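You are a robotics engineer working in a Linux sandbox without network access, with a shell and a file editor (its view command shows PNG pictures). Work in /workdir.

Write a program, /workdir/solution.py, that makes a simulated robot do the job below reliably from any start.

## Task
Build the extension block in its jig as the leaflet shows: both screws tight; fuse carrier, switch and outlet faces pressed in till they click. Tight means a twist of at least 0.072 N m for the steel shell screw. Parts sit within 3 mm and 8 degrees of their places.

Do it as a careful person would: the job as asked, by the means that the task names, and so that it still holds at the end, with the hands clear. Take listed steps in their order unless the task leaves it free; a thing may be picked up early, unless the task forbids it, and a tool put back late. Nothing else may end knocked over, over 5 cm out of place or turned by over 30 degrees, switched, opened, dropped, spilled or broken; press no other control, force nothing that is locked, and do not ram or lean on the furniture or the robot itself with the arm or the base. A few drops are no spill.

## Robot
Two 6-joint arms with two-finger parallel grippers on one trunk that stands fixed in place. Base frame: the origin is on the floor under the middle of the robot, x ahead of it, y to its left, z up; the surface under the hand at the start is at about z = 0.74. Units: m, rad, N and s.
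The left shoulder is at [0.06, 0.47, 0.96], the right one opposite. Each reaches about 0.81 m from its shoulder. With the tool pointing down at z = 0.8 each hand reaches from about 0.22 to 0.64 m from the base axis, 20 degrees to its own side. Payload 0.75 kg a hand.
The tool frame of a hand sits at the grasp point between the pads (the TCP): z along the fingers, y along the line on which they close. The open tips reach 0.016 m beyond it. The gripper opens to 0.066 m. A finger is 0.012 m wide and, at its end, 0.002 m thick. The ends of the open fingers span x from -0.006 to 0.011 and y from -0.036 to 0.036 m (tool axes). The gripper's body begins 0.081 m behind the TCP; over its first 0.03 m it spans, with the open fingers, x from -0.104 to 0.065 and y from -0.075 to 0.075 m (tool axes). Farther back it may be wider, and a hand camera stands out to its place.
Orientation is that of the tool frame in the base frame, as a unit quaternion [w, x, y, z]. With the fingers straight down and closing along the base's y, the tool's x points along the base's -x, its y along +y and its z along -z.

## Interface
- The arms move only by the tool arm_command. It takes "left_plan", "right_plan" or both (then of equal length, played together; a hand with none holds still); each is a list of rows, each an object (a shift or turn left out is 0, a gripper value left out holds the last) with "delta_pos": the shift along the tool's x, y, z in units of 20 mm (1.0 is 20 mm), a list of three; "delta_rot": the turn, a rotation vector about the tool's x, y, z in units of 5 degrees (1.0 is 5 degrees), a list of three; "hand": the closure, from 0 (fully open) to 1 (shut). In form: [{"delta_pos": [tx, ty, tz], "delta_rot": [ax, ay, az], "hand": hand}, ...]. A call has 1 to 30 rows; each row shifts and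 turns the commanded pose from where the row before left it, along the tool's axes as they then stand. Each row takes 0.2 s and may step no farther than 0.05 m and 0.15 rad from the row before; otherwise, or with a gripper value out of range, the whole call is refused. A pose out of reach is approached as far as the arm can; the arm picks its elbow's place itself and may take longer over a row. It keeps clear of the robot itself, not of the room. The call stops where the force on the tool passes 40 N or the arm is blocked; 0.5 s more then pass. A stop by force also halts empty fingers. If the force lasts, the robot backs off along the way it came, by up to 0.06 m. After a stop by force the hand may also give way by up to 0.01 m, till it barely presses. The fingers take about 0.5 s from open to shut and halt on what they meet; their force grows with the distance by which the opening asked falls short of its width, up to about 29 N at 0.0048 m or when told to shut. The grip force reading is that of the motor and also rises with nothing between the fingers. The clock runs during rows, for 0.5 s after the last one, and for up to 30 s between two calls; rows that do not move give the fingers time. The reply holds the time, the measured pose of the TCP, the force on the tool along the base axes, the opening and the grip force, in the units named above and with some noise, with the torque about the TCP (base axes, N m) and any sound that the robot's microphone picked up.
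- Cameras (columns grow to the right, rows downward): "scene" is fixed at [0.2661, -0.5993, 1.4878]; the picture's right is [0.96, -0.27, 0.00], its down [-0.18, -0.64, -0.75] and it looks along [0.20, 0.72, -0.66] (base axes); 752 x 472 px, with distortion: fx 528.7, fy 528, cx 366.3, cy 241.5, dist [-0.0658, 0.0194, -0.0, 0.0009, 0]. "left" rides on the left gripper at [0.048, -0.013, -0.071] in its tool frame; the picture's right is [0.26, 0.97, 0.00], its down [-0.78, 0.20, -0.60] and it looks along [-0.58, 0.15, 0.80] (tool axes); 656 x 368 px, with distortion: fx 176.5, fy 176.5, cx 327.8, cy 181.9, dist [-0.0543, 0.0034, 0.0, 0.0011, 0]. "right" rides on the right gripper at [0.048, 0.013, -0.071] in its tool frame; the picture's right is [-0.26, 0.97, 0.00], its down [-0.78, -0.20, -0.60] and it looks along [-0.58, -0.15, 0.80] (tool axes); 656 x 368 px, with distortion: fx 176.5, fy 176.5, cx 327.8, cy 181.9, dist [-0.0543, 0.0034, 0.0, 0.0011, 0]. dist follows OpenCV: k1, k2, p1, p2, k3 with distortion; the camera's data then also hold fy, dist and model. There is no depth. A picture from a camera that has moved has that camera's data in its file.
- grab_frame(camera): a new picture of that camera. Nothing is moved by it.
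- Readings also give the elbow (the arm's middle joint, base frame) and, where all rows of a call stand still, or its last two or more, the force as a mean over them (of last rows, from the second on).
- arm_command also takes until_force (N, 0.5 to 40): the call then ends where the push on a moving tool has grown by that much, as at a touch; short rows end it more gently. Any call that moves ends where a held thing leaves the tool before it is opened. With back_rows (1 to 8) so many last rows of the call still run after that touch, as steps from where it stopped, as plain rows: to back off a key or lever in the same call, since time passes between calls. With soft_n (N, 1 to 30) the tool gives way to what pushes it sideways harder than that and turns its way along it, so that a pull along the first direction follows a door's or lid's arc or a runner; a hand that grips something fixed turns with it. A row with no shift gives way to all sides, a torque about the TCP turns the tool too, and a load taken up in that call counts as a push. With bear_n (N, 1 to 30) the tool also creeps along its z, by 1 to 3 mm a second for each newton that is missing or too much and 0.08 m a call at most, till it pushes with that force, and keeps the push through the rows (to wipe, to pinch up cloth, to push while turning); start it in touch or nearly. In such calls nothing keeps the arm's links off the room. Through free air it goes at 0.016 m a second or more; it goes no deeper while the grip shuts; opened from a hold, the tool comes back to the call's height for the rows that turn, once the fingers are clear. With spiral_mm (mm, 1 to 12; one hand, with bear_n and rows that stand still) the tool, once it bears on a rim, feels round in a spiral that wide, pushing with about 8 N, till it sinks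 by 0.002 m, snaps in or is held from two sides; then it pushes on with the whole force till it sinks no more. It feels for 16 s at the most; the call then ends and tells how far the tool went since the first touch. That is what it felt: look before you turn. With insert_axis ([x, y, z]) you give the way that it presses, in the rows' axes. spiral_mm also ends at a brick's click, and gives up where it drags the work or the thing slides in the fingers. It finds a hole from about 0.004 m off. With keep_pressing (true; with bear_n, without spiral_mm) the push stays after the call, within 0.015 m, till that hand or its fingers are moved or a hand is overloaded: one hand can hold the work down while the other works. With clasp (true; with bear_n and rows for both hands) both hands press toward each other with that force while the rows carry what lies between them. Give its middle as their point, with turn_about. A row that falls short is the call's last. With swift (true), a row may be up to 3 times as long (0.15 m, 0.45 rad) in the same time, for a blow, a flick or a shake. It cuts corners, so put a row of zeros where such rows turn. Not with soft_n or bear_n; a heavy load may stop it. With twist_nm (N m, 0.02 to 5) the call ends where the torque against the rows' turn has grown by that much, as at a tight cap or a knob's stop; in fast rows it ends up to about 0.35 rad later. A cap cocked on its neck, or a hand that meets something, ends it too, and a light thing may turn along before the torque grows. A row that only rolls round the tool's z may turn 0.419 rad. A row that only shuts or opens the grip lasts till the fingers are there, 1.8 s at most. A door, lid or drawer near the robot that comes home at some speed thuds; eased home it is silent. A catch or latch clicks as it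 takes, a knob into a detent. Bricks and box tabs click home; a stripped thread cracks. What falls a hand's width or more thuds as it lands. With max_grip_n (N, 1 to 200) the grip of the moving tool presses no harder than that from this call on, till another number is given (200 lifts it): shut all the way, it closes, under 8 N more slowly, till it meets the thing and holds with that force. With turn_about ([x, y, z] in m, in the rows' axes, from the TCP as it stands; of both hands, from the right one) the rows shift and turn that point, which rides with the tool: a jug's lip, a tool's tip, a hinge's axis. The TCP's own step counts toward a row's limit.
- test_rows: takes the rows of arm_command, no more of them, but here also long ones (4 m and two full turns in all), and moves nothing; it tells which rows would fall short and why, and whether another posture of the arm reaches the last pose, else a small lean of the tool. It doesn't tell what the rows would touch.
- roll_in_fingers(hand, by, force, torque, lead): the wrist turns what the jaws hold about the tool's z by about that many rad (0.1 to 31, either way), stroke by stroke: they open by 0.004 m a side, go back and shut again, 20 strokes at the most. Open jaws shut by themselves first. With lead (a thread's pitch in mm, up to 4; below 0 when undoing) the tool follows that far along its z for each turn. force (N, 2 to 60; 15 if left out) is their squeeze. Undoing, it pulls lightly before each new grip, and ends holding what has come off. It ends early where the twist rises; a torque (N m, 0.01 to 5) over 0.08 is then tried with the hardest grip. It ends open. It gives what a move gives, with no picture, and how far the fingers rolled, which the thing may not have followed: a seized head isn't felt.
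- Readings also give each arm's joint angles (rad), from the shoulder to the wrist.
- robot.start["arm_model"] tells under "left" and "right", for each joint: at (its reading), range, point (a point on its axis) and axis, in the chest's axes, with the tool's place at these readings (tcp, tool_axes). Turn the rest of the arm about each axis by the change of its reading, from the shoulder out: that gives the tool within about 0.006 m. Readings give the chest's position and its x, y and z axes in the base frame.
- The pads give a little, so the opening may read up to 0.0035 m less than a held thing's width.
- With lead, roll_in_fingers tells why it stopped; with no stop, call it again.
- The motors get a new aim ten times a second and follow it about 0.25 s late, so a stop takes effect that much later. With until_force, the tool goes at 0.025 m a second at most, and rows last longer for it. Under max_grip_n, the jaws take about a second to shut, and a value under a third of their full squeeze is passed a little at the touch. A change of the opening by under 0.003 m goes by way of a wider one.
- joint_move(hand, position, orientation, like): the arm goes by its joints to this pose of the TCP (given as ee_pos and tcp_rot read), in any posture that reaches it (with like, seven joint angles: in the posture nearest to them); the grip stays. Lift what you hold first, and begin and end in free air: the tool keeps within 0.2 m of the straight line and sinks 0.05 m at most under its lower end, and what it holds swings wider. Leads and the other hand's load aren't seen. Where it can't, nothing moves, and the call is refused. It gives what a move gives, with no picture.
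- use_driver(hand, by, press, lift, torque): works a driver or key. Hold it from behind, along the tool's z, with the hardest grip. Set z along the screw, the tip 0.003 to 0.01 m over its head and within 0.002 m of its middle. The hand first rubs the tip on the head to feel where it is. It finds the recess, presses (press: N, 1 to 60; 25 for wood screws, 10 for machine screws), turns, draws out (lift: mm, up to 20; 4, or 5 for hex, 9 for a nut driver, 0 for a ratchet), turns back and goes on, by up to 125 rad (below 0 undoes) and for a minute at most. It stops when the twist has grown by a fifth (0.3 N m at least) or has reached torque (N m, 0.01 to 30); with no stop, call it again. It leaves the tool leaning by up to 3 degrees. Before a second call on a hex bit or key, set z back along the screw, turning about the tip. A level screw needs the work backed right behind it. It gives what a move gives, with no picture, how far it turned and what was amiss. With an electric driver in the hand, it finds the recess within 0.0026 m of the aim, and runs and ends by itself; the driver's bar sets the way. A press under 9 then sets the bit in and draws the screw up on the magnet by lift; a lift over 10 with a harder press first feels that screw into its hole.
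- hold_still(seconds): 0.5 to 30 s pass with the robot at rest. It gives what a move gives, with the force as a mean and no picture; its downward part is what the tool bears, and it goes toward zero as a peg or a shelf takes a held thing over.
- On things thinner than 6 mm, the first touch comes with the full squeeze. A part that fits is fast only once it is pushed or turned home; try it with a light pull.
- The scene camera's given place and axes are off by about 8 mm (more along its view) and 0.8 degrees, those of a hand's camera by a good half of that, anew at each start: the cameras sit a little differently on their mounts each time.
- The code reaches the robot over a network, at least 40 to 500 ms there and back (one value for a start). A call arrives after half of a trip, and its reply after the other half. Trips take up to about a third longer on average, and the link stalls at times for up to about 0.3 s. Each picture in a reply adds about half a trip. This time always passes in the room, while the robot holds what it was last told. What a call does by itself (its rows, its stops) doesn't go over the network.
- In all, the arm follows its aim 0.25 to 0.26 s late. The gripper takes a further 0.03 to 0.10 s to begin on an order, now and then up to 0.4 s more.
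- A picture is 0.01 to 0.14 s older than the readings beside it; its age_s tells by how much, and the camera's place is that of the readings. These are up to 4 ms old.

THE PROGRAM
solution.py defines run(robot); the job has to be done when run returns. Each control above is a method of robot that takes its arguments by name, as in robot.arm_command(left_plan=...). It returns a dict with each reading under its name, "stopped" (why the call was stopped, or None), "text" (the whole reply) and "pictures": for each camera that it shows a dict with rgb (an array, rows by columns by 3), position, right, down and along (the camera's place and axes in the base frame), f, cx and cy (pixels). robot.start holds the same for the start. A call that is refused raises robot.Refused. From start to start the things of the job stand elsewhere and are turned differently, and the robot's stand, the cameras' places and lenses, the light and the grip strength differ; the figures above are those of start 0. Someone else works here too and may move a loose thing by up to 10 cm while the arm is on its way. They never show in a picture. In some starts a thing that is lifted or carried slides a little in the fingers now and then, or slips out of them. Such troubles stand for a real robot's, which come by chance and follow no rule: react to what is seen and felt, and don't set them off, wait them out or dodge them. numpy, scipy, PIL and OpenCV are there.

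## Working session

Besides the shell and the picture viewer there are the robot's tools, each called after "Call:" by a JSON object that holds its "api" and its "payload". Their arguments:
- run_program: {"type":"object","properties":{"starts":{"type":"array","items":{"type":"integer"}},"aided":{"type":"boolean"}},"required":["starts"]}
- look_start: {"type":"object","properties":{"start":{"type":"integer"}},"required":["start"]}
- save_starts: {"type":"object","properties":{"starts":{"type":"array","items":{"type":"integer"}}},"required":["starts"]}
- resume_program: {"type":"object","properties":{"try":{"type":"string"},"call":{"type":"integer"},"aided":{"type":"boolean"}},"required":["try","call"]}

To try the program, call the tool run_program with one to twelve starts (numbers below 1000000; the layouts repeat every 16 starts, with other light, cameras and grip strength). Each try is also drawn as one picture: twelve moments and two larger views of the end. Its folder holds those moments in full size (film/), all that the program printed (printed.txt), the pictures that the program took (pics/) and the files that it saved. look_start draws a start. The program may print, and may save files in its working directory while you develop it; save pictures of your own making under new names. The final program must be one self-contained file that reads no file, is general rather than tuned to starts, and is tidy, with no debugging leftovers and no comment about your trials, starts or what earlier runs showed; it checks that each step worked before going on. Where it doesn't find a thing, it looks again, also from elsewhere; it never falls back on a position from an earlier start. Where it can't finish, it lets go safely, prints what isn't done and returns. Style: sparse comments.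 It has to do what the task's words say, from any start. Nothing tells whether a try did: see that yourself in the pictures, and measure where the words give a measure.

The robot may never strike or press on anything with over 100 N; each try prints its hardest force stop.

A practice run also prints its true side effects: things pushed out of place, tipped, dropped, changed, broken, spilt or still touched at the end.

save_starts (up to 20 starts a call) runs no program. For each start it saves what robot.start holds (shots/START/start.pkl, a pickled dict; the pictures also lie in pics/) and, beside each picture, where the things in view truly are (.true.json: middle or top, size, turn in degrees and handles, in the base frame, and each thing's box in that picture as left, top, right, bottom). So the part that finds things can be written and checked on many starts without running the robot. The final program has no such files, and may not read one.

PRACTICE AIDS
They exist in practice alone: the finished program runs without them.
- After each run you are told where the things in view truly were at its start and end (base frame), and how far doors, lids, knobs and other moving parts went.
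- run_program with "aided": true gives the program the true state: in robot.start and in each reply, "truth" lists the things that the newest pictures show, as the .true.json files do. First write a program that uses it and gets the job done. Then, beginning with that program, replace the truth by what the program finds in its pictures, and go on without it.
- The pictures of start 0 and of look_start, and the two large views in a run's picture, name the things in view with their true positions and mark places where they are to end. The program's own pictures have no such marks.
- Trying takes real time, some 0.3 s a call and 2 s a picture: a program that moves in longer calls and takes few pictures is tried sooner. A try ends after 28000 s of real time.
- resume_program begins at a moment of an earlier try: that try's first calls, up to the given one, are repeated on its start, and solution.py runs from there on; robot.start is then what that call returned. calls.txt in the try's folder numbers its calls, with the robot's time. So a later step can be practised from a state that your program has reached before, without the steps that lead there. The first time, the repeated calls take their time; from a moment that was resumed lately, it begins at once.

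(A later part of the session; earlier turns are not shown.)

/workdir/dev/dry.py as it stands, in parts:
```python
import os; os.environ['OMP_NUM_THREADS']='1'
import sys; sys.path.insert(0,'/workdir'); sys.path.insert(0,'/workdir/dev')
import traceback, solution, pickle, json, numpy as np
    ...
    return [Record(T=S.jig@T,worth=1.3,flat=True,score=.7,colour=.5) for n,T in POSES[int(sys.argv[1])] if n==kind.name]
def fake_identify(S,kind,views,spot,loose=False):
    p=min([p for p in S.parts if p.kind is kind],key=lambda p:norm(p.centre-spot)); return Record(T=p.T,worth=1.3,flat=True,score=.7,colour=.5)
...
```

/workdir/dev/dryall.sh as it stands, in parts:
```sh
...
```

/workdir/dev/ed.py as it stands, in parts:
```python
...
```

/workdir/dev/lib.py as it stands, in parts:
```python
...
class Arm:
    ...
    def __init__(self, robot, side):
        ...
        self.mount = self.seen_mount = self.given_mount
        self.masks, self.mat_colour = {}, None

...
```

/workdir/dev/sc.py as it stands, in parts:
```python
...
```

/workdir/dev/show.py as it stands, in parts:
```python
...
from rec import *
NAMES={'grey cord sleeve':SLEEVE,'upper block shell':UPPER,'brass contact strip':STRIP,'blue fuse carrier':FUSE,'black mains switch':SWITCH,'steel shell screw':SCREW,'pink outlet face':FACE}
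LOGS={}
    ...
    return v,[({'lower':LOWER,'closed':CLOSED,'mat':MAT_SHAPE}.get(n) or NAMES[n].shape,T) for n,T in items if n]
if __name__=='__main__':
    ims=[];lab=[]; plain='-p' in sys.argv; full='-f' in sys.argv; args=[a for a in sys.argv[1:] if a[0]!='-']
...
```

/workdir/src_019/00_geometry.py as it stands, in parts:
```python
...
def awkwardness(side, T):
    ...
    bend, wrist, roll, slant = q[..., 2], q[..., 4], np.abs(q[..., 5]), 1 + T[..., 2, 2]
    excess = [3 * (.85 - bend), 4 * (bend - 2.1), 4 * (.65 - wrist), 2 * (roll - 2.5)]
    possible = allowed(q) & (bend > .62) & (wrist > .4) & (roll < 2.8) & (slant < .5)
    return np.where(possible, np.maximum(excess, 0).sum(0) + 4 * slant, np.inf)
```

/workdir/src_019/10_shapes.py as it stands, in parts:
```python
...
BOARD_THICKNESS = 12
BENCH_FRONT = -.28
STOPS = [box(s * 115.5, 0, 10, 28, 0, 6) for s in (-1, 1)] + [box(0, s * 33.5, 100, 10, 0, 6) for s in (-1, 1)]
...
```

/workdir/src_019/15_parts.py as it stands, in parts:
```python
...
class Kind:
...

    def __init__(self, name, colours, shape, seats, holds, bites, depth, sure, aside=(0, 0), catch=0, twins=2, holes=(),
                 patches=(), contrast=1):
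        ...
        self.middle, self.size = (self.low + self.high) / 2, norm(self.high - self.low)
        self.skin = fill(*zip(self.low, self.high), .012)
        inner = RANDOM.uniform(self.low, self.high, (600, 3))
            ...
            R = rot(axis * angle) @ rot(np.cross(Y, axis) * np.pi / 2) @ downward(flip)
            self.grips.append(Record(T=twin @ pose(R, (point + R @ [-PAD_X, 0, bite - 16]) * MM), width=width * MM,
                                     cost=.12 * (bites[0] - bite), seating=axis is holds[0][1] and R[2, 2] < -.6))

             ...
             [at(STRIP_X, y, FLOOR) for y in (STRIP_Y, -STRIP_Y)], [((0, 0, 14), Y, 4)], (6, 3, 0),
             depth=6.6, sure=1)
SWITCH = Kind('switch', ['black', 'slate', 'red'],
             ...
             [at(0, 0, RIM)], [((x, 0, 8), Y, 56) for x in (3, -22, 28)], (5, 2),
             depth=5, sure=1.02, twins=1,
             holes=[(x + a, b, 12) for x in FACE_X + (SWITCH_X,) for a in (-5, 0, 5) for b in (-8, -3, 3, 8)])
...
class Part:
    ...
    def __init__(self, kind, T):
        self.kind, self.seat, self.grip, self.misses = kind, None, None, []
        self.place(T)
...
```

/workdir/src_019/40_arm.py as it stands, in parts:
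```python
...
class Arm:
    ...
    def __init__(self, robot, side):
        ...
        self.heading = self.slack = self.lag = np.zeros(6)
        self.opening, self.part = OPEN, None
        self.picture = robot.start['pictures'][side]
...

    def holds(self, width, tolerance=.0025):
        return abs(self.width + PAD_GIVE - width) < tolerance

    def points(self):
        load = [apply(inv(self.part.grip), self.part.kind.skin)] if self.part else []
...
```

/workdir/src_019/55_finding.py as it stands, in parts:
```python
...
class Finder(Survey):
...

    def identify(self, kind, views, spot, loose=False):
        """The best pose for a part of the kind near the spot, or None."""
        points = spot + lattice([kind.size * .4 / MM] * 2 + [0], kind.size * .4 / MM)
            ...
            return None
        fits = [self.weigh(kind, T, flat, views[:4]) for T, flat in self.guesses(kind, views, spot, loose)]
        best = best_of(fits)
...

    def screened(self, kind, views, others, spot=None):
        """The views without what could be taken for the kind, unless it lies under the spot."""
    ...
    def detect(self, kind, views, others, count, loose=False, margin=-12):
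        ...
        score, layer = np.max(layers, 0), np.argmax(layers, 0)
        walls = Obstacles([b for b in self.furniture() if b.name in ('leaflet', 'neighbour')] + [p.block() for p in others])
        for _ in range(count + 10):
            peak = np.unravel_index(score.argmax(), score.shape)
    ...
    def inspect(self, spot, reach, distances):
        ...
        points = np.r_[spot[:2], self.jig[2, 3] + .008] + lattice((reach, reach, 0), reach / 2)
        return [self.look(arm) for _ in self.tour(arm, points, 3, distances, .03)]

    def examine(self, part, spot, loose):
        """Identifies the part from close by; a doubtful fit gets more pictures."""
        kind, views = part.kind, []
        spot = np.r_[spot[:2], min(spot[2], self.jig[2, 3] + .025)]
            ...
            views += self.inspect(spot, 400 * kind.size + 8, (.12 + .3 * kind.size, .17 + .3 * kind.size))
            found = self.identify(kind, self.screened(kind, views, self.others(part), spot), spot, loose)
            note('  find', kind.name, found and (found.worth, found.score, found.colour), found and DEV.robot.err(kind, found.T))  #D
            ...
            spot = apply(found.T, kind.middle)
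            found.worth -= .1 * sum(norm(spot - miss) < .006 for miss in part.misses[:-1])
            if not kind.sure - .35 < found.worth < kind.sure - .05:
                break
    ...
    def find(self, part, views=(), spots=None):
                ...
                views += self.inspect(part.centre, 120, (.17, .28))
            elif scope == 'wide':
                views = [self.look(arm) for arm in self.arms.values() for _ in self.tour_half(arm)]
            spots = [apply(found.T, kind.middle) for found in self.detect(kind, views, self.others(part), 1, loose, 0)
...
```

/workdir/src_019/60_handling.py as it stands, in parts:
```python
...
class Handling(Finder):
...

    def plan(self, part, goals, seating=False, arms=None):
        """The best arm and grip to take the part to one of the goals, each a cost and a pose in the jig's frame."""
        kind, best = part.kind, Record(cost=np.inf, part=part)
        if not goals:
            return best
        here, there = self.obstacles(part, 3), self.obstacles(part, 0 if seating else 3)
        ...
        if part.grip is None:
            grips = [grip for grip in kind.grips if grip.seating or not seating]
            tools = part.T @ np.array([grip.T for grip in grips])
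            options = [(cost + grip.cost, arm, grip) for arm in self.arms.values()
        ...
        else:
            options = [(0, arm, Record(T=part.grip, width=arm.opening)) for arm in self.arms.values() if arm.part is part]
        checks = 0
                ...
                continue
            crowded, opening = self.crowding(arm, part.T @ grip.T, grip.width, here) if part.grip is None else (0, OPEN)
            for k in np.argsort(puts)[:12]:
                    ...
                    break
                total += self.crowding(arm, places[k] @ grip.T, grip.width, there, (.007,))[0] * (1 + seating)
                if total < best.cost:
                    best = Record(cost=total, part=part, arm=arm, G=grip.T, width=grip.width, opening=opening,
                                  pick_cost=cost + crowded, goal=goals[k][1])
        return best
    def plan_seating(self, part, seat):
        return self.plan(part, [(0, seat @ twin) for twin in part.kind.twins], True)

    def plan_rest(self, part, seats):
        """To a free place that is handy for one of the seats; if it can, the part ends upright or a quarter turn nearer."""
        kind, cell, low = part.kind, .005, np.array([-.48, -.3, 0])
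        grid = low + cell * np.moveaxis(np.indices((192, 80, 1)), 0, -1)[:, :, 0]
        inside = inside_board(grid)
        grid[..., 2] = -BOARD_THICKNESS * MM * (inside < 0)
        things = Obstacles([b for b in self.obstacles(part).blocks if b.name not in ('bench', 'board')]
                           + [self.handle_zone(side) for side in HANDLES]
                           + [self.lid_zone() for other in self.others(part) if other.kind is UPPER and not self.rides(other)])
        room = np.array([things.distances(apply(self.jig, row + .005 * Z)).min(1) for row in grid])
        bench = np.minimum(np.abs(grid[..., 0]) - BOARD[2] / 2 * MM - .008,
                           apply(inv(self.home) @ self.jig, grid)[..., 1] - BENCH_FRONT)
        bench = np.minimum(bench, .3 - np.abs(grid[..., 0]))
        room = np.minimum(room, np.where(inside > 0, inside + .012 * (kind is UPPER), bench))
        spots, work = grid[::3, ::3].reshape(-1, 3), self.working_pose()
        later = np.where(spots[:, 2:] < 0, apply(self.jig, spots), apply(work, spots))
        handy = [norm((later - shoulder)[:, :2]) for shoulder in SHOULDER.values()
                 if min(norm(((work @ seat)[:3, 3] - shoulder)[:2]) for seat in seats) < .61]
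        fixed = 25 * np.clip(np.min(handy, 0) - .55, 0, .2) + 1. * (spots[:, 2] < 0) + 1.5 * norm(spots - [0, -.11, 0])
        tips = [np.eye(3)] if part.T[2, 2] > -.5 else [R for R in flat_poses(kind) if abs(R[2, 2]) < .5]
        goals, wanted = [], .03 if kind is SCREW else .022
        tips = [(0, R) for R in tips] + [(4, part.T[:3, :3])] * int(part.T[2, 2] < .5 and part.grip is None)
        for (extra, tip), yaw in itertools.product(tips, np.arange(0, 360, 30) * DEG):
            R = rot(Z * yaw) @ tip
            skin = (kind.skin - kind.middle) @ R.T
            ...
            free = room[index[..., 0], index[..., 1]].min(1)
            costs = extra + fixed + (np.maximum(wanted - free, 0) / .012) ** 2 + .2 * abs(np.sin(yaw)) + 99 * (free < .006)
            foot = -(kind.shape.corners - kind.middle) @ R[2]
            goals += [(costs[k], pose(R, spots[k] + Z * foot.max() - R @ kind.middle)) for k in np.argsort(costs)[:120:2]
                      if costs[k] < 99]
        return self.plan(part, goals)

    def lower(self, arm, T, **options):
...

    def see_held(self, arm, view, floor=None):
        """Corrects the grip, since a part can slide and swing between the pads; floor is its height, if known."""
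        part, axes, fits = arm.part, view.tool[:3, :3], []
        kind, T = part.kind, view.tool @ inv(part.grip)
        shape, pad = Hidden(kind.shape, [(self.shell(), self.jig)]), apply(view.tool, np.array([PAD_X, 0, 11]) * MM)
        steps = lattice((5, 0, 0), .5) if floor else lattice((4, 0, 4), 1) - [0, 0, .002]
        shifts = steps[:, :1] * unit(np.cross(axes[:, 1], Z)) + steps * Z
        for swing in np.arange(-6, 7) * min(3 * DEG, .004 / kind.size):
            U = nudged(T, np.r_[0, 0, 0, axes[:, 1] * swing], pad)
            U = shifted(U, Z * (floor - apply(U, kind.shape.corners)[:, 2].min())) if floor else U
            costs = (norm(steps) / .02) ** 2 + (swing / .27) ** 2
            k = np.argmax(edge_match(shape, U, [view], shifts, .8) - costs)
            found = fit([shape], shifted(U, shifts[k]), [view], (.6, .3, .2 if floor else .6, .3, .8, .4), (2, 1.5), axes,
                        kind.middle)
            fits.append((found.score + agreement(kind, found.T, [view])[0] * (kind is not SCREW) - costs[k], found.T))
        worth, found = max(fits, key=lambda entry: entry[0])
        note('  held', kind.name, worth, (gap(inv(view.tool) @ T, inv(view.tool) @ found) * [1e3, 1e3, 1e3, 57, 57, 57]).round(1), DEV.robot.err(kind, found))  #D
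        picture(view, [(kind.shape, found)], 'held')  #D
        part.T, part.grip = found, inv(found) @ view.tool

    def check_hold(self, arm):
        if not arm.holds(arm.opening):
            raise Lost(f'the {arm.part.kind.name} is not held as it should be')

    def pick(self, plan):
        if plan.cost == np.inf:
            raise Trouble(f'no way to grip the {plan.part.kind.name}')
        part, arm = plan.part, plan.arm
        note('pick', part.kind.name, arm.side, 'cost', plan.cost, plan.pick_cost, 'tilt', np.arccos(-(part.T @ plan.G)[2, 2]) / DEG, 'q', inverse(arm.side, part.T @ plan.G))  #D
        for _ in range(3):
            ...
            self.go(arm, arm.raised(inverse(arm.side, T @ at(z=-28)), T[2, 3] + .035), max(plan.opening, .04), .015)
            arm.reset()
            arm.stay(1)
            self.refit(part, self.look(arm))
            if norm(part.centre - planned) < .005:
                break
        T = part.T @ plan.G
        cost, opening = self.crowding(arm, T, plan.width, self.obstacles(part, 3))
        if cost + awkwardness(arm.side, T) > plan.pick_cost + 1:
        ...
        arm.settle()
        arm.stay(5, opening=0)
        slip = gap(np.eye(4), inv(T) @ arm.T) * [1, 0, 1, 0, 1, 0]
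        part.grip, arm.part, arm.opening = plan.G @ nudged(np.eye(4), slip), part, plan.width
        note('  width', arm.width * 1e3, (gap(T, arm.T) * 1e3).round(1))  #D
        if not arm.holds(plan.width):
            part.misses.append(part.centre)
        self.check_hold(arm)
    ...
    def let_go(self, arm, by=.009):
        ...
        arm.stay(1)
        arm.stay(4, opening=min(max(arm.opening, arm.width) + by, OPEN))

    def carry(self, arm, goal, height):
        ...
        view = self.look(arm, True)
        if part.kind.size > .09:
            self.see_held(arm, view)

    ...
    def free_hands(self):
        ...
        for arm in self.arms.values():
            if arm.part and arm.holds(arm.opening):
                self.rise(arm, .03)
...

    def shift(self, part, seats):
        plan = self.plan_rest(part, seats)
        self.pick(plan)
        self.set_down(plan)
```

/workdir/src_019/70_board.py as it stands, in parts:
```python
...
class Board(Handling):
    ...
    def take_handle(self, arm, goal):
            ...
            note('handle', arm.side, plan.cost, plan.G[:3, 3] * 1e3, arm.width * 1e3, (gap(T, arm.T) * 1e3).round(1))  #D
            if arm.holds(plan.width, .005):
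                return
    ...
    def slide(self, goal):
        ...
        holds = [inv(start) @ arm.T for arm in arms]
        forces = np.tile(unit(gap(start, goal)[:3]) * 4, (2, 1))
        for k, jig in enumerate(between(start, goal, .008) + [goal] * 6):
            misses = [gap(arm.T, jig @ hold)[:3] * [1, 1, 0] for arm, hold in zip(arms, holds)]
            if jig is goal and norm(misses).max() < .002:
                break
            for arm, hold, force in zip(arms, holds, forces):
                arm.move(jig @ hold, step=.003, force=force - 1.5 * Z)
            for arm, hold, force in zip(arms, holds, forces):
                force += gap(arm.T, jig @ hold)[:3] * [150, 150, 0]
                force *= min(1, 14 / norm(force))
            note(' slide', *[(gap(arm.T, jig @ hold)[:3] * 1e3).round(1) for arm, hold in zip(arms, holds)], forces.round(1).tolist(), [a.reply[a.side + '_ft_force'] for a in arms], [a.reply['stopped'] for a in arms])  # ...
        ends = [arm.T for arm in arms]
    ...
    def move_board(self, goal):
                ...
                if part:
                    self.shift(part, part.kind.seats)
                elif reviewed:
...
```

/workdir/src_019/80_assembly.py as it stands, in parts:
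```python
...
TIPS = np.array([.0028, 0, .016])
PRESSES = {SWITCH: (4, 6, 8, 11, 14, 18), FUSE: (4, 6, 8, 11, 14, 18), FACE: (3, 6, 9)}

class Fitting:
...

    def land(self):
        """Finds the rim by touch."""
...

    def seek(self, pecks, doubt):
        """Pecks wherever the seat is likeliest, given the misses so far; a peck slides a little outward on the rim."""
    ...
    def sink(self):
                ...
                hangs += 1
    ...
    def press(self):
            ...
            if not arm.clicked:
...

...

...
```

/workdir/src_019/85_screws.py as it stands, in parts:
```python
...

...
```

```bash
cd /workdir/dev; cat > /tmp/e1.py <<'E'
import sys; sys.path.insert(0,'/workdir/dev')
from ed import edit
edit('00_geometry.py',
 ("excess = [3 * (.85 - bend), 4 * (bend - 2.1),","excess = [3 * (.85 - bend), 12 * (.66 - bend), 4 * (bend - 2.1),"),
 ("(bend > .62)","(bend > .54)"))
edit('15_parts.py',
 ("depth=6.6, sure=1)","depth=6.6, sure=1, aside=(2.5, 0))"),
 ("depth=5, sure=1.02, twins=1,","depth=5, sure=1.02, aside=(1.6, 2), twins=1,"),
 ("depth, sure, aside=(0, 0), catch=0","depth, sure, aside, catch=0"),
 ("width=width * MM,\n","width=width * MM, span=width * MM,\n"),
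 ("self.kind, self.seat, self.grip, self.misses = kind, None, None, []","self.kind, self.seat, self.grip, self.misses, self.detours = kind, None, None, [], 0"))
edit('40_arm.py',
 ("self.opening, self.part = OPEN, None","self.opening, self.part, self.widths = OPEN, None, (0, 0)"),
 (("    def holds(self, width","    def points(self)"),'''    def holds(self, tolerance=.0025):
        return self.widths[0] - tolerance < self.width + PAD_GIVE < self.widths[1] + tolerance

    def shut(self, least, most=0, rows=5):
        """Shuts the fingers on something that should be of this width, or of a width in this range."""
        self.stay(rows, opening=0)
        self.widths = least, max(least, most)
        self.opening = self.widths[1]

'''))
edit('60_handling.py',
 (("    def plan(self, part","        if not goals:"),'''    def askew_grips(self, part):
        """Grips that are turned about the vertical from the part's sides; span is the part's width as they meet it."""
        grips, up = [], part.T[2, :3]
        for grip, skew in itertools.product(part.kind.grips, np.array([-36, -24, -12, 12, 24, 36]) * DEG):
            if abs(up @ grip.T[:3, 1]) < .15 and up @ grip.T[:3, 2] < -.5:
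                T = nudged(grip.T, np.r_[0, 0, 0, up * skew], part.kind.middle)
                span = max(np.ptp(part.kind.shape.corners @ T[:3, 1]).round(3), grip.width)
                grips += [Record(T=T, width=grip.width, span=span, cost=grip.cost + 2 * abs(skew))] * int(span < OPEN - .008)
        return grips

    def plan(self, part, goals, grips, seating=False):
        """The best arm and grip to take the part to one of the goals, each a cost and a pose in the jig's frame."""
        kind, best = part.kind, Record(cost=np.inf, part=part)
'''),
 ("        if not goals:\n","        if not (goals and grips):\n"),
 ("            grips = [grip for grip in kind.grips if grip.seating or not seating]\n",""),
 ("Record(T=part.grip, width=arm.opening)","Record(T=part.grip, width=arm.widths[0], span=arm.opening)"),
 ("self.crowding(arm, part.T @ grip.T, grip.width, here)","self.crowding(arm, part.T @ grip.T, grip.span, here)"),
 ("places[k] @ grip.T, grip.width, there","places[k] @ grip.T, grip.span, there"),
 ("G=grip.T, width=grip.width, opening=opening,\n                                  pick_cost","G=grip.T, width=grip.width, span=grip.span,\n                                  opening=opening, pick_cost"),
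 ("        return self.plan(part, [(0, seat @ twin) for twin in part.kind.twins], True)",
  "        grips = [grip for grip in part.kind.grips if grip.seating]\n        return self.plan(part, [(0, seat @ twin) for twin in part.kind.twins], grips, True)"),
 (("    def plan_rest(self","        kind, cell, low"),'''    def plan_rest(self, part, seats):
        """To a free place that is handy for one of the seats, upright or a quarter turn nearer to it.

        Failing that, the part makes a detour: it is only moved, as it lies and however it can be gripped.
        """
        kind = part.kind
        tips = [np.eye(3)] if part.T[2, 2] > -.5 else [R for R in flat_poses(kind) if abs(R[2, 2]) < .5]
        plan = self.plan(part, self.rest_goals(part, seats, tips), kind.grips)
        plan.detour, extra = False, 5 + 2 * part.detours
        if plan.cost > extra + 2 and part.grip is None:
            goals = [(cost + extra, T) for cost, T in self.rest_goals(part, seats, [part.T[:3, :3]])]
            other = self.plan(part, goals, kind.grips + self.askew_grips(part))
            other.detour = True
            return min(plan, other, key=lambda plan: plan.cost)
        return plan

    def rest_goals(self, part, seats, tips):
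'''),
 (("        tips = [np.eye(3)] if part.T[2, 2] > -.5 else [R for R in flat_poses(kind) if abs(R[2, 2]) < .5]\n        goals, wanted","            R = rot(Z * yaw) @ tip"),
  '''        nearer = np.where(later[:, 1:2] > 0, SHOULDER['left'], SHOULDER['right'])
        outward = unit((later - nearer) * [1, 1, 0]) @ work[:3, :3]
        goals, wanted = [], .03 if kind is SCREW else .022
        for tip, yaw in itertools.product(tips, np.arange(0, 360, 30) * DEG):
'''),
 ("            costs = extra + fixed + (np.maximum(wanted - free, 0) / .012) ** 2 + .2 * abs(np.sin(yaw)) + 99 * (free < .006)\n",
  "            turn = norm(R[:2, 2]) * (1 + outward @ R[:, 2]) + .2 * abs(np.sin(yaw))\n            costs = fixed + turn + (np.maximum(wanted - free, 0) / .012) ** 2 + 99 * (free < .006)\n"),
 ("        return self.plan(part, goals)\n","        return goals\n"),
 (("    def see_held(self","        worth, found = max(fits"),'''    def see_held(self, arm, view, floor=None):
        """Corrects the grip, since a part can slide and swing between the pads; floor is its height, if known.

        A long part that stands on something is level, and a picture cannot tell a strip's height.
        """
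        part, axes, fits = arm.part, view.tool[:3, :3], []
        kind, T = part.kind, view.tool @ inv(part.grip)
        shape, pad = Hidden(kind.shape, [(self.shell(), self.jig)]), apply(view.tool, np.array([PAD_X, 0, 11]) * MM)
        tall = not floor and kind is not STRIP
        steps = lattice((4, 0, 4), 1) - [0, 0, .002] if tall else lattice((5, 0, 0), .5)
        shifts = steps[:, :1] * unit(np.cross(axes[:, 1], Z)) + steps * Z
        swings = np.arange(-6, 7) * min(3 * DEG, .004 / kind.size)
        for swing in [np.cross(T[:3, 2], Z) @ axes[:, 1]] if floor and kind.long else swings:
            U = nudged(T, np.r_[0, 0, 0, axes[:, 1] * swing], pad)
            U = shifted(U, Z * (floor - apply(U, kind.shape.corners)[:, 2].min())) if floor else U
            costs = (norm(steps) / .02) ** 2 + (swing / .27) ** 2
            k = np.argmax(edge_match(shape, U, [view], shifts, .8) - costs)
            found = fit([shape], shifted(U, shifts[k]), [view], (.6, .3, .6 if tall else .15, .3, .8, .4), (2, 1.5), axes,
                        kind.middle)
            fits.append((found.score + agreement(kind, found.T, [view])[0] * (kind is not SCREW) - costs[k], found.T))
'''),
 ("        if not arm.holds(arm.opening):\n            raise Lost","        if not arm.holds():\n            raise Lost"),
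 ("        if plan.cost == np.inf:\n            raise Trouble(f'no way to grip the {plan.part.kind.name}')\n        part, arm = plan.part, plan.arm\n",
  "        part = plan.part\n        if plan.cost == np.inf:\n            part.misses.append(part.centre)\n            raise Lost(f'no way to grip the {part.kind.name}')\n        arm = plan.arm\n"),
 ("self.crowding(arm, T, plan.width, self.obstacles(part, 3))","self.crowding(arm, T, plan.span, self.obstacles(part, 3))"),
 ("        arm.stay(5, opening=0)\n        slip","        arm.shut(plan.width, plan.span)\n        slip"),
 ("part.grip, arm.part, arm.opening = plan.G @ nudged(np.eye(4), slip), part, plan.width","part.grip, arm.part = plan.G @ nudged(np.eye(4), slip), part"),
 ("        if not arm.holds(plan.width):\n","        if not arm.holds():\n"),
 ("opening=min(max(arm.opening, arm.width) + by, OPEN)","opening=min(max(arm.widths[0], arm.width) + by, OPEN)"),
 ("        if part.kind.size > .09:\n","        if part.kind.long:\n"),
 ("            if arm.part and arm.holds(arm.opening):","            if arm.part and arm.holds():"),
 (("    def shift(self","XXXX"),'') if 0 else ("        plan = self.plan_rest(part, seats)\n        self.pick(plan)\n        self.set_down(plan)",
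  "        self.pick(plan)\n        self.set_down(plan)\n        plan.part.detours += plan.detour\n        if plan.span > plan.width:\n            self.find(plan.part)"),
 ("def shift(self, part, seats):","def shift(self, plan):"))
edit('15_parts.py',("        self.skin = fill(","        self.long = self.size > .09\n        self.skin = fill("))
edit('70_board.py',
 ("            self.look(arm)\n            self.lower(arm, T)\n            arm.stay(5, opening=0)\n            arm.opening = plan.width\n",
  "            arm.reset()\n            arm.stay(1)\n            self.look(arm)\n            self.lower(arm, T)\n            arm.shut(plan.width)\n"),
 ("arm.holds(plan.width, .005)","arm.holds(.005)"),
 ("forces = np.tile(unit(gap(start, goal)[:3]) * 4, (2, 1))","forces = np.tile(unit(gap(start, goal)[:3]) * 5 - 2.5 * Z, (2, 1))"),
 ("            if jig is goal and norm(misses).max() < .002:","            if jig is goal and norm(misses).max() < .002 or not all(arm.holds(.005) for arm in arms):"),
 ("force=force - 1.5 * Z)","force=force)"),
 ("""* [150, 150, 0]
                force *= min(1, 14 / norm(force))
""","""* [150, 150, 900] + .4 * Z
                force[:] = np.clip(force, [-14, -14, -9], [14, 14, -2.5])
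"""),
 ("self.shift(part, part.kind.seats)","self.shift(self.plan_rest(part, part.kind.seats))"))
edit('80_assembly.py',
 ("FACE: (3, 6, 9)}","FACE: (3, 6, 9)}"),
 (("    def land(self):","    def seek(self"),'''    def land(self, aside):
        """Learns how the pecks miss, and lets the part down beside its seat until it stands."""
        self.miss = np.zeros(4)
        self.peck(aside + UP * .011, learn=(.8, .8, 0, .8))
        self.peck(aside + UP * .009, learn=.8)
        self.peck(aside + UP * .007)
        if not self.arm.feel_down(.011 + self.kind.depth):
            raise Trouble(f'the {self.kind.name} found no rim')
        if self.kind.long:
            self.arm.stay(2, force=-3 * Z)
        note('   landed', f4(self.place()), tz(self))  #D

    def edge_in(self):
        """A strip is led in by its ribs, but one end stays on a stop; it is edged along until that end drops."""
        arm, entry = self.arm, self.place()
        first = depth = -entry[2]
        for step in range(1, 7):
            if depth > .0052 or depth > max(first + .0022, .0042):
                return True
            spot = entry + [-.0013 * step, .0012 * (-1) ** step * (depth < .0015), 0, 0]
            spot[2] = -depth
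            arm.move(self.tool(spot + UP * .002), self.tool(spot), step=.0015, fine=True)
            arm.move(self.tool(spot - UP * .002), step=.001, force=-3.5 * Z, fine=True)
            depth = -self.place()[2]
            note('   edge', f4(self.place()), tz(self))  #D
        return depth > min(.0045, max(first + .0022, .002))

'''),
 ("(self.kind.size > .09)]","self.kind.long]"),
 ("""        arm, start = self.arm, self.arm.T
        for force in PRESSES.get(self.kind, (1, 3)):""","""        arm, start = self.arm, self.arm.T
        for force in PRESSES.get(self.kind, (2, 4) if self.kind.long else (1, 3)):"""),
 ("        plan = self.plan_seating(part, seat)\n        for _ in range(3):\n","        plan = self.plan_seating(part, seat)\n        if part.grip is not None and plan.cost < np.inf:\n            return plan\n        for _ in range(3):\n"),
 ("            if plan.cost < (5 if part.kind is SCREW else 2.5):","            if plan.cost < {SCREW: 5, STRIP: np.inf}.get(part.kind, 2.5):"),
 ("            self.pick(rest)\n            self.set_down(rest)\n","            self.shift(rest)\n"),
 (("        fitting.peck(part.kind.aside + UP * .011","        raise Trouble(f'the {part.kind.name} does not go in')"),
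'''        for pecks, doubt, scale in (9, 1, 1), (12, 1.4, 1.3), (14, 1.8, 1.5):
            fitting.land(part.kind.aside * [scale, scale * (-1) ** (pecks + 1), 0, 0])
            self.check_hold(arm)
            if part.kind is STRIP:
                if fitting.edge_in():
                    return fitting
                fitting.peck(UP * .011, learn=0)
                self.see_held(arm, self.look(arm, True))
                continue
            self.see_held(arm, self.look(arm, True, True), fitting.rim[2, 3])
            note('  on rim', f4(fitting.place()), tz(fitting))  #D
            if part.T[2, 2] < np.cos(9 * DEG):
                break
            if fitting.seek(pecks, doubt * np.array([.0007, .0004])):
                return fitting
'''),
 ("(14, 1.8, 1.5)","(15, 1.8, 1.5)"),
 ("""            part = min((part for part in self.parts if part.kind is kind and part.seat is None),
                       key=lambda part: min(self.plan_seating(part, seat).cost, 6) + 3 * tried.count(part)
                       + norm(part.centre - (self.jig @ seat)[:3, 3]))
""","""            part = min((part for part in self.parts if part.kind is kind and part.seat is None),
                       key=lambda part: min(self.plan_seating(part, seat).cost, 6) + 3 * tried.count(part)
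                       + norm(part.centre - (self.jig @ seat)[:3, 3]) - 99 * (part.grip is not None))
"""),
 ("""                part.seat = None
                self.recover(part, trouble)
                if attempt in (2, 5):
                    self.review(self.parts)
""","""                part.seat = None
                if kind is STRIP and any(arm.part and arm.holds() for arm in self.arms.values()):
                    note('TROUBLE', trouble)  #D
                    self.rise(next(arm for arm in self.arms.values() if arm.part), .03)
                    continue
                self.recover(part, trouble)
                if attempt in (2, 5):
                    self.review(self.parts)
"""))
edit('85_screws.py',
 ("        self.arm.stay(4, opening=0)\n        return self.arm.holds(HEAD_WIDTH, .002)","        self.arm.shut(HEAD_WIDTH, rows=4)\n        return self.arm.holds(.002)"))
edit('55_finding.py',
 ("def identify(self, kind, views, spot, loose=False):\n        \"\"\"The best pose for a part of the kind near the spot, or None.\"\"\"",
  "def identify(self, kind, views, spot, loose=False, misses=()):\n        \"\"\"The best pose for a part of the kind near the spot, or None; poses at which a grip has failed count less.\"\"\""),
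 (("        fits = [self.weigh(kind, T, flat, views[:4]) for T, flat in self.guesses","    def screened"),'''
        def rate(T, flat):
            found = self.weigh(kind, T, flat, views if kind is SCREW else views[:4])
            found.worth -= .08 * sum(norm(apply(found.T, kind.middle) - miss) < .005 for miss in misses)
            return found

        best = best_of([rate(T, flat) for T, flat in self.guesses(kind, views, spot, loose)])
        if best and .35 < best.worth < 1.25 and kind is not UPPER:
            centre = apply(best.T, kind.middle)
            best = best_of([best] + [rate(T, True) for T in self.flat_guesses(kind, views[:3], centre)])
            propped = loose or abs(inside_board(apply(inv(self.jig), centre))) < kind.size / 2
            for _ in range(2):
                if propped and best.worth < 1.12 and kind is not SCREW:
                    best = best_of([best] + [rate(T, False) for T in self.leaning_guesses(kind, best.T)])
        if best and self.walls().distances(apply(best.T, kind.middle[None])).min() > .004 + .1 * kind.size:
            return best

    def walls(self, parts=()):
        return Obstacles([b for b in self.furniture() if b.name in ('leaflet', 'neighbour')] + [p.block() for p in parts])

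'''),
 ("        walls = Obstacles([b for b in self.furniture() if b.name in ('leaflet', 'neighbour')] + [p.block() for p in others])\n","        walls = self.walls(others)\n"),
 ("self.others(part), spot), spot, loose)","self.others(part), spot), spot, loose, part.misses)"),
 ("            found.worth -= .1 * sum(norm(spot - miss) < .006 for miss in part.misses[:-1])\n",""))
E
python3 /tmp/e1.py && python3 build.py dev && sed -i 's/def fake_identify(S,kind,views,spot,loose=False)/def fake_identify(S,kind,views,spot,loose=False,misses=())/' dry.py; cat c2.py | head -40
```

```text
from cs import *
only=sys.argv[1:]; last=None; rng=np.random.default_rng(1)
for run,n,T,J,others,cs in SET:
    k=KN[n]
    if not any(o in n for o in only): continue
    if run!=last: mats(run); last=run
    F=Finder.__new__(Finder); F.jig=F.home=J; c=apply(T,k.middle); vs=sorted(views(run,cs),key=lambda v:norm(v.T[:3,3]-c))[:12]; out=[]
    for i in range(0,len(vs)-2,3):
        f=F.identify(k,F.screened(k,vs[i:i+3],[Part(KN[m],U) for m,U in others]),c+rng.normal(size=3)*.002)
        if not f: out.append('none'); continue
        e=err(k,f.T,T); out.append(f'{f.worth:.2f}(s{f.score:.2f} c{f.colour:.2f})'+(f'!!{e[0]:.0f}mm,{e[1]:.0f}d' if e[0]>2.5 or e[1]>8 else ''))
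    print(run[9:],n[-6:],round(np.arccos(min(1,T[2,2]))/DEG),*out,flush=True)
```

```bash
cd /workdir/dev; cat > c4.py <<'E'
"c4.py RUN kind x,y,z call,call.. : identify from saved find views"
from show import *
import time
def load(run,cs):
    vs=[getview(run,c)[0] for c in cs]; arms={}
    for v in vs: v.cache={}; v.arm=arms.setdefault(v.side,Record(mat_colour=None))
    st=pickle.load(open(sorted(glob.glob(f'/workdir/runs/{run}/state/*.pkl'),key=lambda f:int(f.split('/')[-1][:-4]))[0],'rb'))
    for h,a in arms.items(): a.mat_colour=st['arms'][h]['mat_colour']
    F=Finder.__new__(Finder); F.jig=vs[-1].jig; F.home=st['home']; F.leaflet=at(-25,140,-6); F.leaflet_doubt=0; F.parts=[]
    return F,vs
if __name__=='__main__':
  for run,spot,groups in (('019_start9',(.575,-.228,.744),([128,130,132],[128,130,132,134,136,138],[232,234,236],[232,234,236,238,240,242])),('019_start13',(.5905,-.243,.75),([60,62,64],[60,62,64,66,68,70],[72,74,76,78,80,82]))):
    for cs in groups:
        F,vs=load(run,cs); tr=[t for v in vs for t in v.truth or [] if t['name']=='steel shell screw' and norm(np.subtract(t['centre'],spot))<.05]; c=np.array(tr[0]['centre'])
        t0=time.time(); f=F.identify(SCREW,F.screened(SCREW,vs,[],c),c+[.002,.001,.004],True)
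        print(run,cs,c,round(f.worth,2),round(f.score,2),round(f.colour,2),((apply(f.T,SCREW.middle)-c)*1e3).round(),round(np.arccos(f.T[2,2])/DEG),round(time.time()-t0,1),[round(np.arccos(unit(v.T[:3,3]-c)[2])/DEG) for v in vs],[round(norm(v.T[:3,3]-c)*1e3) for v in vs])
E
python3 c4.py
```

```text
019_start9 [128, 130, 132] [ 0.575 -0.228  0.743] 0.73 0.37 0.29 [-1. -2. -0.] 81 1.3 [12, 12, 35] [169, 165, 189]
019_start9 [128, 130, 132, 134, 136, 138] [ 0.575 -0.228  0.743] 0.67 0.35 0.25 [-2. -2. -0.] 81 2.0 [12, 12, 35, 29, 12, 5] [169, 165, 189, 178, 156, 173]
019_start9 [232, 234, 236] [ 0.575 -0.228  0.743] 0.7 0.34 0.29 [-1. -2. -0.] 81 1.3 [11, 4, 37] [165, 164, 161]
019_start9 [232, 234, 236, 238, 240, 242] [ 0.575 -0.228  0.743] 0.66 0.34 0.25 [-1. -2. -0.] 81 2.1 [11, 4, 37, 29, 14, 7] [165, 164, 161, 181, 151, 153]
019_start13 [60, 62, 64] [ 0.607 -0.248  0.75 ] 0.69 0.31 0.29 [2. 5. 1.] 0 1.5 [14, 24, 36] [172, 182, 192]
019_start13 [60, 62, 64, 66, 68, 70] [ 0.607 -0.248  0.75 ] 0.68 0.32 0.27 [2. 5. 1.] 0 2.3 [14, 24, 36, 11, 8, 15] [172, 182, 192, 184, 178, 159]
019_start13 [72, 74, 76, 78, 80, 82] [ 0.607 -0.248  0.75 ] 0.76 0.35 0.34 [2. 5. 1.] 0 2.1 [11, 21, 30, 31, 19, 16] [170, 163, 180, 180, 178, 164]
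```

```bash
cd /workdir/dev; sed -i 's/r=34/r=45/' sc.py; python3 sc.py 019_start9 39 46 53 73 76 87 94 97 019_start13 94 102 141 149
```

```text
(no output)
```

View /workdir/v/a.png

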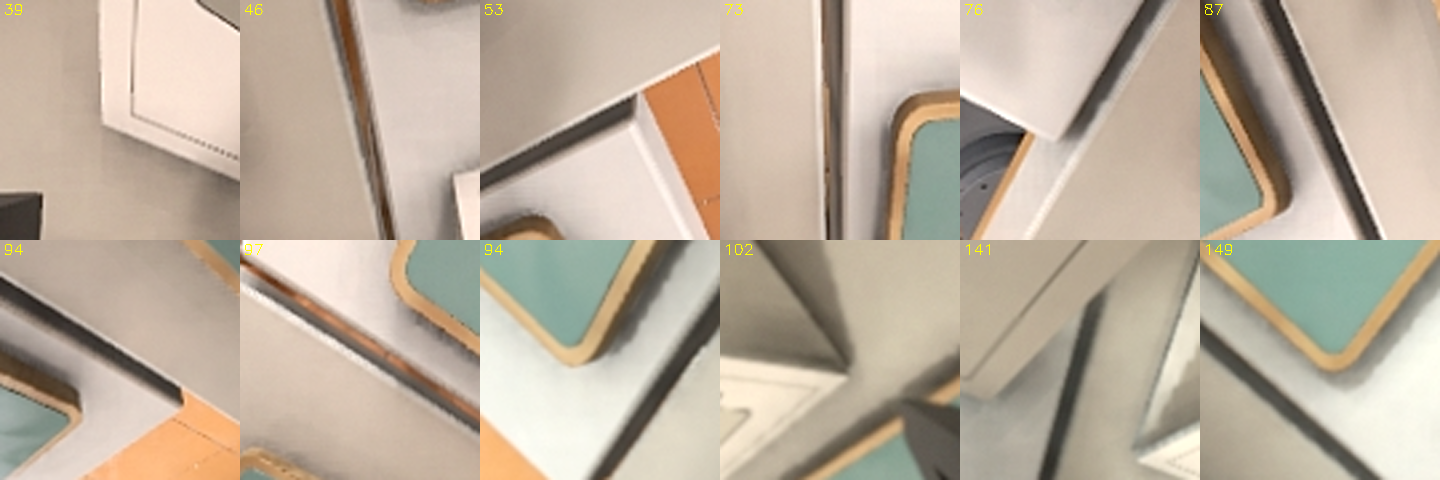

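```bash
cd /workdir/dev; cat > /tmp/e2.py <<'E'
import sys; sys.path.insert(0,'/workdir/dev')
from ed import edit
edit('55_finding.py',
 ("        return Obstacles([b for b in self.furniture() if b.name in ('leaflet', 'neighbour')] + [p.block() for p in parts])",
  "        return Obstacles([b for b in self.furniture() if b.name in ('leaflet', 'neighbour')] + [p.block() for p in parts]\n                         + [block(self.home, (-770, BENCH_END), (-400, 400), (-12, 40))])"),
 ("            elif scope == 'wide':\n","            elif fits and best_of(fits).worth > kind.sure - .25:\n                break\n            elif scope == 'wide':\n"))
edit('10_shapes.py',("BENCH_FRONT = -.28","BENCH_FRONT, BENCH_END = -280, -303"))
edit('60_handling.py',("- BENCH_FRONT)","- BENCH_FRONT * MM)"))
E
python3 /tmp/e2.py; python3 build.py dev; time sh dryall.sh 0 3 5 10 12 9
```

```text
Stopped: the switch could not be put in. Not done: fit switch, fit fuse carrier, fit cord sleeve, fit upper shell, fit screw, fit screw, tighten screw, tighten screw, fit outlet face, fit outlet face, fit outlet face 3 cpu 67 time 1228 calls 893 pics 137 L3 shifts 27  8 TROUBLE no way to grip the switch  costs fuse carrier:3.79 switch:8.41 switch:7.57 switch:9.57 switch:11.57 switch:13.57 switch:15.57 switch:17.57 switch:19.57 switch:21.57 switch:23.57 switch:25.57 switch:27.57 switch:29.57 switch:31.57 switch:33.57 switch:35.57 switch:37.57 switch:39.57 switch:41.57 switch:43.57 switch:45.57 switch:47.57 switch:49.57 switch:51.57 
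Stopped: the switch could not be put in. Not done: fit switch, fit fuse carrier, fit cord sleeve, fit upper shell, fit screw, fit screw, tighten screw, tighten screw, fit outlet face, fit outlet face, fit outlet face 0 cpu 81 time 1423 calls 902 pics 141 L0 shifts 28  8 TROUBLE no way to grip the switch  costs switch:7.72 switch:7.52 switch:9.45 switch:11.52 switch:13.45 switch:15.52 switch:17.45 switch:19.52 switch:21.45 switch:23.52 switch:25.45 switch:27.52 switch:29.45 switch:31.52 switch:33.45 switch:35.52 switch:37.45 switch:39.52 switch:41.45 switch:43.52 switch:45.45 switch:47.52 switch:49.45 switch:51.52 
5 cpu 38 time 1278 calls 746 pics 79 L5 shifts 5  costs cord sleeve:3.23 outlet face:7.44 
10 cpu 47 time 1428 calls 835 pics 98 L10 shifts 8  costs cord sleeve:3.17 outlet face:3.45 fuse carrier:7.18 
9 cpu 43 time 1263 calls 733 pics 79 L9 shifts 4  costs screw:3.37 screw:5.72 screw:4.58 
Stopped: the switch could not be put in. Not done: fit switch, fit fuse carrier, fit cord sleeve, fit upper shell, fit screw, fit screw, tighten screw, tighten screw, fit outlet face, fit outlet face, fit outlet face 12 cpu 79 time 1325 calls 937 pics 146 L12 shifts 30  8 TROUBLE no way to grip the switch  costs switch:6.87 switch:7.82 switch:9.82 switch:11.82 switch:13.82 switch:15.82 switch:17.82 switch:19.82 switch:21.82 switch:23.82 switch:25.82 switch:27.82 switch:29.82 switch:31.82 switch:33.82 switch:35.82 switch:37.82 switch:39.82 switch:41.82 switch:43.82 switch:45.82 switch:47.82 switch:49.82 switch:51.82 
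real	3m7.614s
user	5m53.061s
sys	0m2.730s
```

```bash
cd /workdir/dev; grep -E "set down switch" /tmp/dry12/log.txt | head -3 | cut -c1-100; cat > g6.py <<'E'
from g4 import *
import time
S=setup(12); W=S.working_pose(); p=[p for p in S.parts if p.kind is SWITCH][0]
for o in S.parts:
    if S.rides(o): o.T=W@inv(S.jig)@o.T
S.jig=W
pl=S.plan_rest(p,SWITCH.seats); print(pl.cost,pl.detour,pl.goal.round(3)); p.place(S.jig@pl.goal)
goals=S.rest_goals(p,SWITCH.seats,[np.eye(3)]); print(len(goals),min(c for c,_ in goals))
ob=S.obstacles(p,3); places=S.jig@np.array([T for _,T in goals]); extra=np.array([c for c,_ in goals]); rows=[]
for arm in S.arms.values():
    for g in SWITCH.grips:
        T=p.T@g.T; a=awkwardness(arm.side,T)
        if a<np.inf and g.T[2,2]<-.5:
            puts=extra+awkwardness(arm.side,places@g.T); k=puts.argmin()
            rows.append((arm.side,round(float(a),1),round(g.cost,2),g.width,round(np.arccos(-T[2,2])/DEG),round(np.arccos(-g.T[2,2])/DEG),round(S.crowding(arm,T,g.width,ob)[0],1),round(puts[k],1),round(S.crowding(arm,places[k]@g.T,g.width,ob,(.007,))[0],1)))
print(len(rows)); [print(*r) for r in sorted(rows,key=lambda r:r[1]+min(r[7],9)+min(r[6],9))[:8]]
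E
python3 g6.py
```

```text
[330 565s c40] set down switch [122.665 -35.055  10.521] [-0.  0.  3.  0.  0.  0.] 90
[349 584s c41] set down switch [122.665 -35.055  10.521] [-0.  0.  3.  0.  0.  0.] 90
[368 602s c42] set down switch [122.665 -35.055  10.521] [-0.  0.  3.  0.  0.  0.] 90
6.25673490296305 True [[ 0.017  0.778 -0.627  0.01 ]
 [ 0.019 -0.628 -0.778 -0.093]
 [-1.     0.002 -0.025  0.011]
 [ 0.     0.     0.     1.   ]]
720 0.014999999999999993
12
left 2.3 0.36 0.026000000000000002 46 45 0.1 1.3 0.1
left 2.3 0.0 0.026000000000000002 46 45 0.2 1.3 0.4
left 2.2 0.72 0.026000000000000002 46 45 0.3 1.3 0.0
left 2.2 1.08 0.026000000000000002 46 45 0.6 1.3 0.0
left 1.7 0.0 0.026000000000000002 54 38 inf 0.9 0.0
left 1.8 0.36 0.026000000000000002 54 38 inf 0.9 0.0
left 1.8 0.72 0.026000000000000002 54 38 inf 0.9 0.0
left 1.9 1.08 0.026000000000000002 54 38 inf 0.9 0.0
```

```bash
cd /workdir/dev; cat > /tmp/e3.py <<'E'
import sys; sys.path.insert(0,'/workdir/dev')
from ed import edit
edit('60_handling.py',
 ("""        nearer = np.where(later[:, 1:2] > 0, SHOULDER['left'], SHOULDER['right'])
        outward = unit((later - nearer) * [1, 1, 0]) @ work[:3, :3]
""",""),
 ("            turn = norm(R[:2, 2]) * (1 + outward @ R[:, 2]) + .2 * abs(np.sin(yaw))\n            costs = fixed + turn + (np.maximum(wanted - free, 0) / .012) ** 2 + 99 * (free < .006)\n",
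  "            costs = fixed + (np.maximum(wanted - free, 0) / .012) ** 2 + .2 * abs(np.sin(yaw)) + 99 * (free < .006)\n"),
 ("            goals = [(cost + extra, T) for cost, T in self.rest_goals(part, seats, [part.T[:3, :3]])]\n",
  """            obstacles = self.obstacles(part, 3)
            goals = [(cost + extra + self.uprighting_cost(kind, self.jig @ T, obstacles), T)
                     for cost, T in self.rest_goals(part, seats, [part.T[:3, :3]])]
"""),
 ("    def rest_goals(self",'''    def uprighting_cost(self, kind, T, obstacles):
        """How much worse than at best a part in this pose could be gripped to stand it up."""
        grips = [grip for grip in kind.grips if grip.T[2, 2] < -.68 and (T @ grip.T)[2, 2] < -.62]
        options = [(cost + grip.cost, arm, grip) for arm in self.arms.values() if grips
                   for cost, grip in zip(awkwardness(arm.side, T @ np.array([grip.T for grip in grips])), grips)]
        return min([4] + [cost + self.crowding(arm, T @ grip.T, grip.width, obstacles)[0] - 1.2 * (T[2, 2] < .5)
                          for cost, arm, grip in sorted(options, key=lambda option: option[0])[:2] if cost < 4])

    def rest_goals(self'''))
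E
python3 /tmp/e3.py; python3 build.py dev; time python3 g6.py | head -9; time sh dryall.sh 0 3 12 5 | cut -c1-400
```

```text
6.502489976021088 True [[ 0.017  0.778 -0.627  0.07 ]
 [ 0.019 -0.628 -0.778 -0.078]
 [-1.     0.002 -0.025  0.011]
 [ 0.     0.     0.     1.   ]]
720 0.014999999999999993
34
right 1.2 0.36 0.026000000000000002 46 45 0.0 1.3 0.1
right 1.2 0.72 0.026000000000000002 46 45 0.0 1.3 0.0
right 0.6 0.36 0.026000000000000002 31 60 0.0 2.0 inf
3 cpu 41 time 1355 calls 795 pics 87 L3 shifts 5  costs fuse carrier:3.79 switch:8.66 
0 cpu 56 time 1446 calls 836 pics 95 L0 shifts 8  costs switch:8.14 switch:3.07 
5 cpu 38 time 1278 calls 746 pics 79 L5 shifts 5  costs cord sleeve:3.23 outlet face:7.44 
12 cpu 64 time 1463 calls 835 pics 93 L12 shifts 8  costs switch:7.37 switch:3.14 screw:3.37 
real	0m5.952s
user	0m5.829s
sys	0m0.128s

real	1m46.221s
user	3m17.466s
sys	0m1.347s
```

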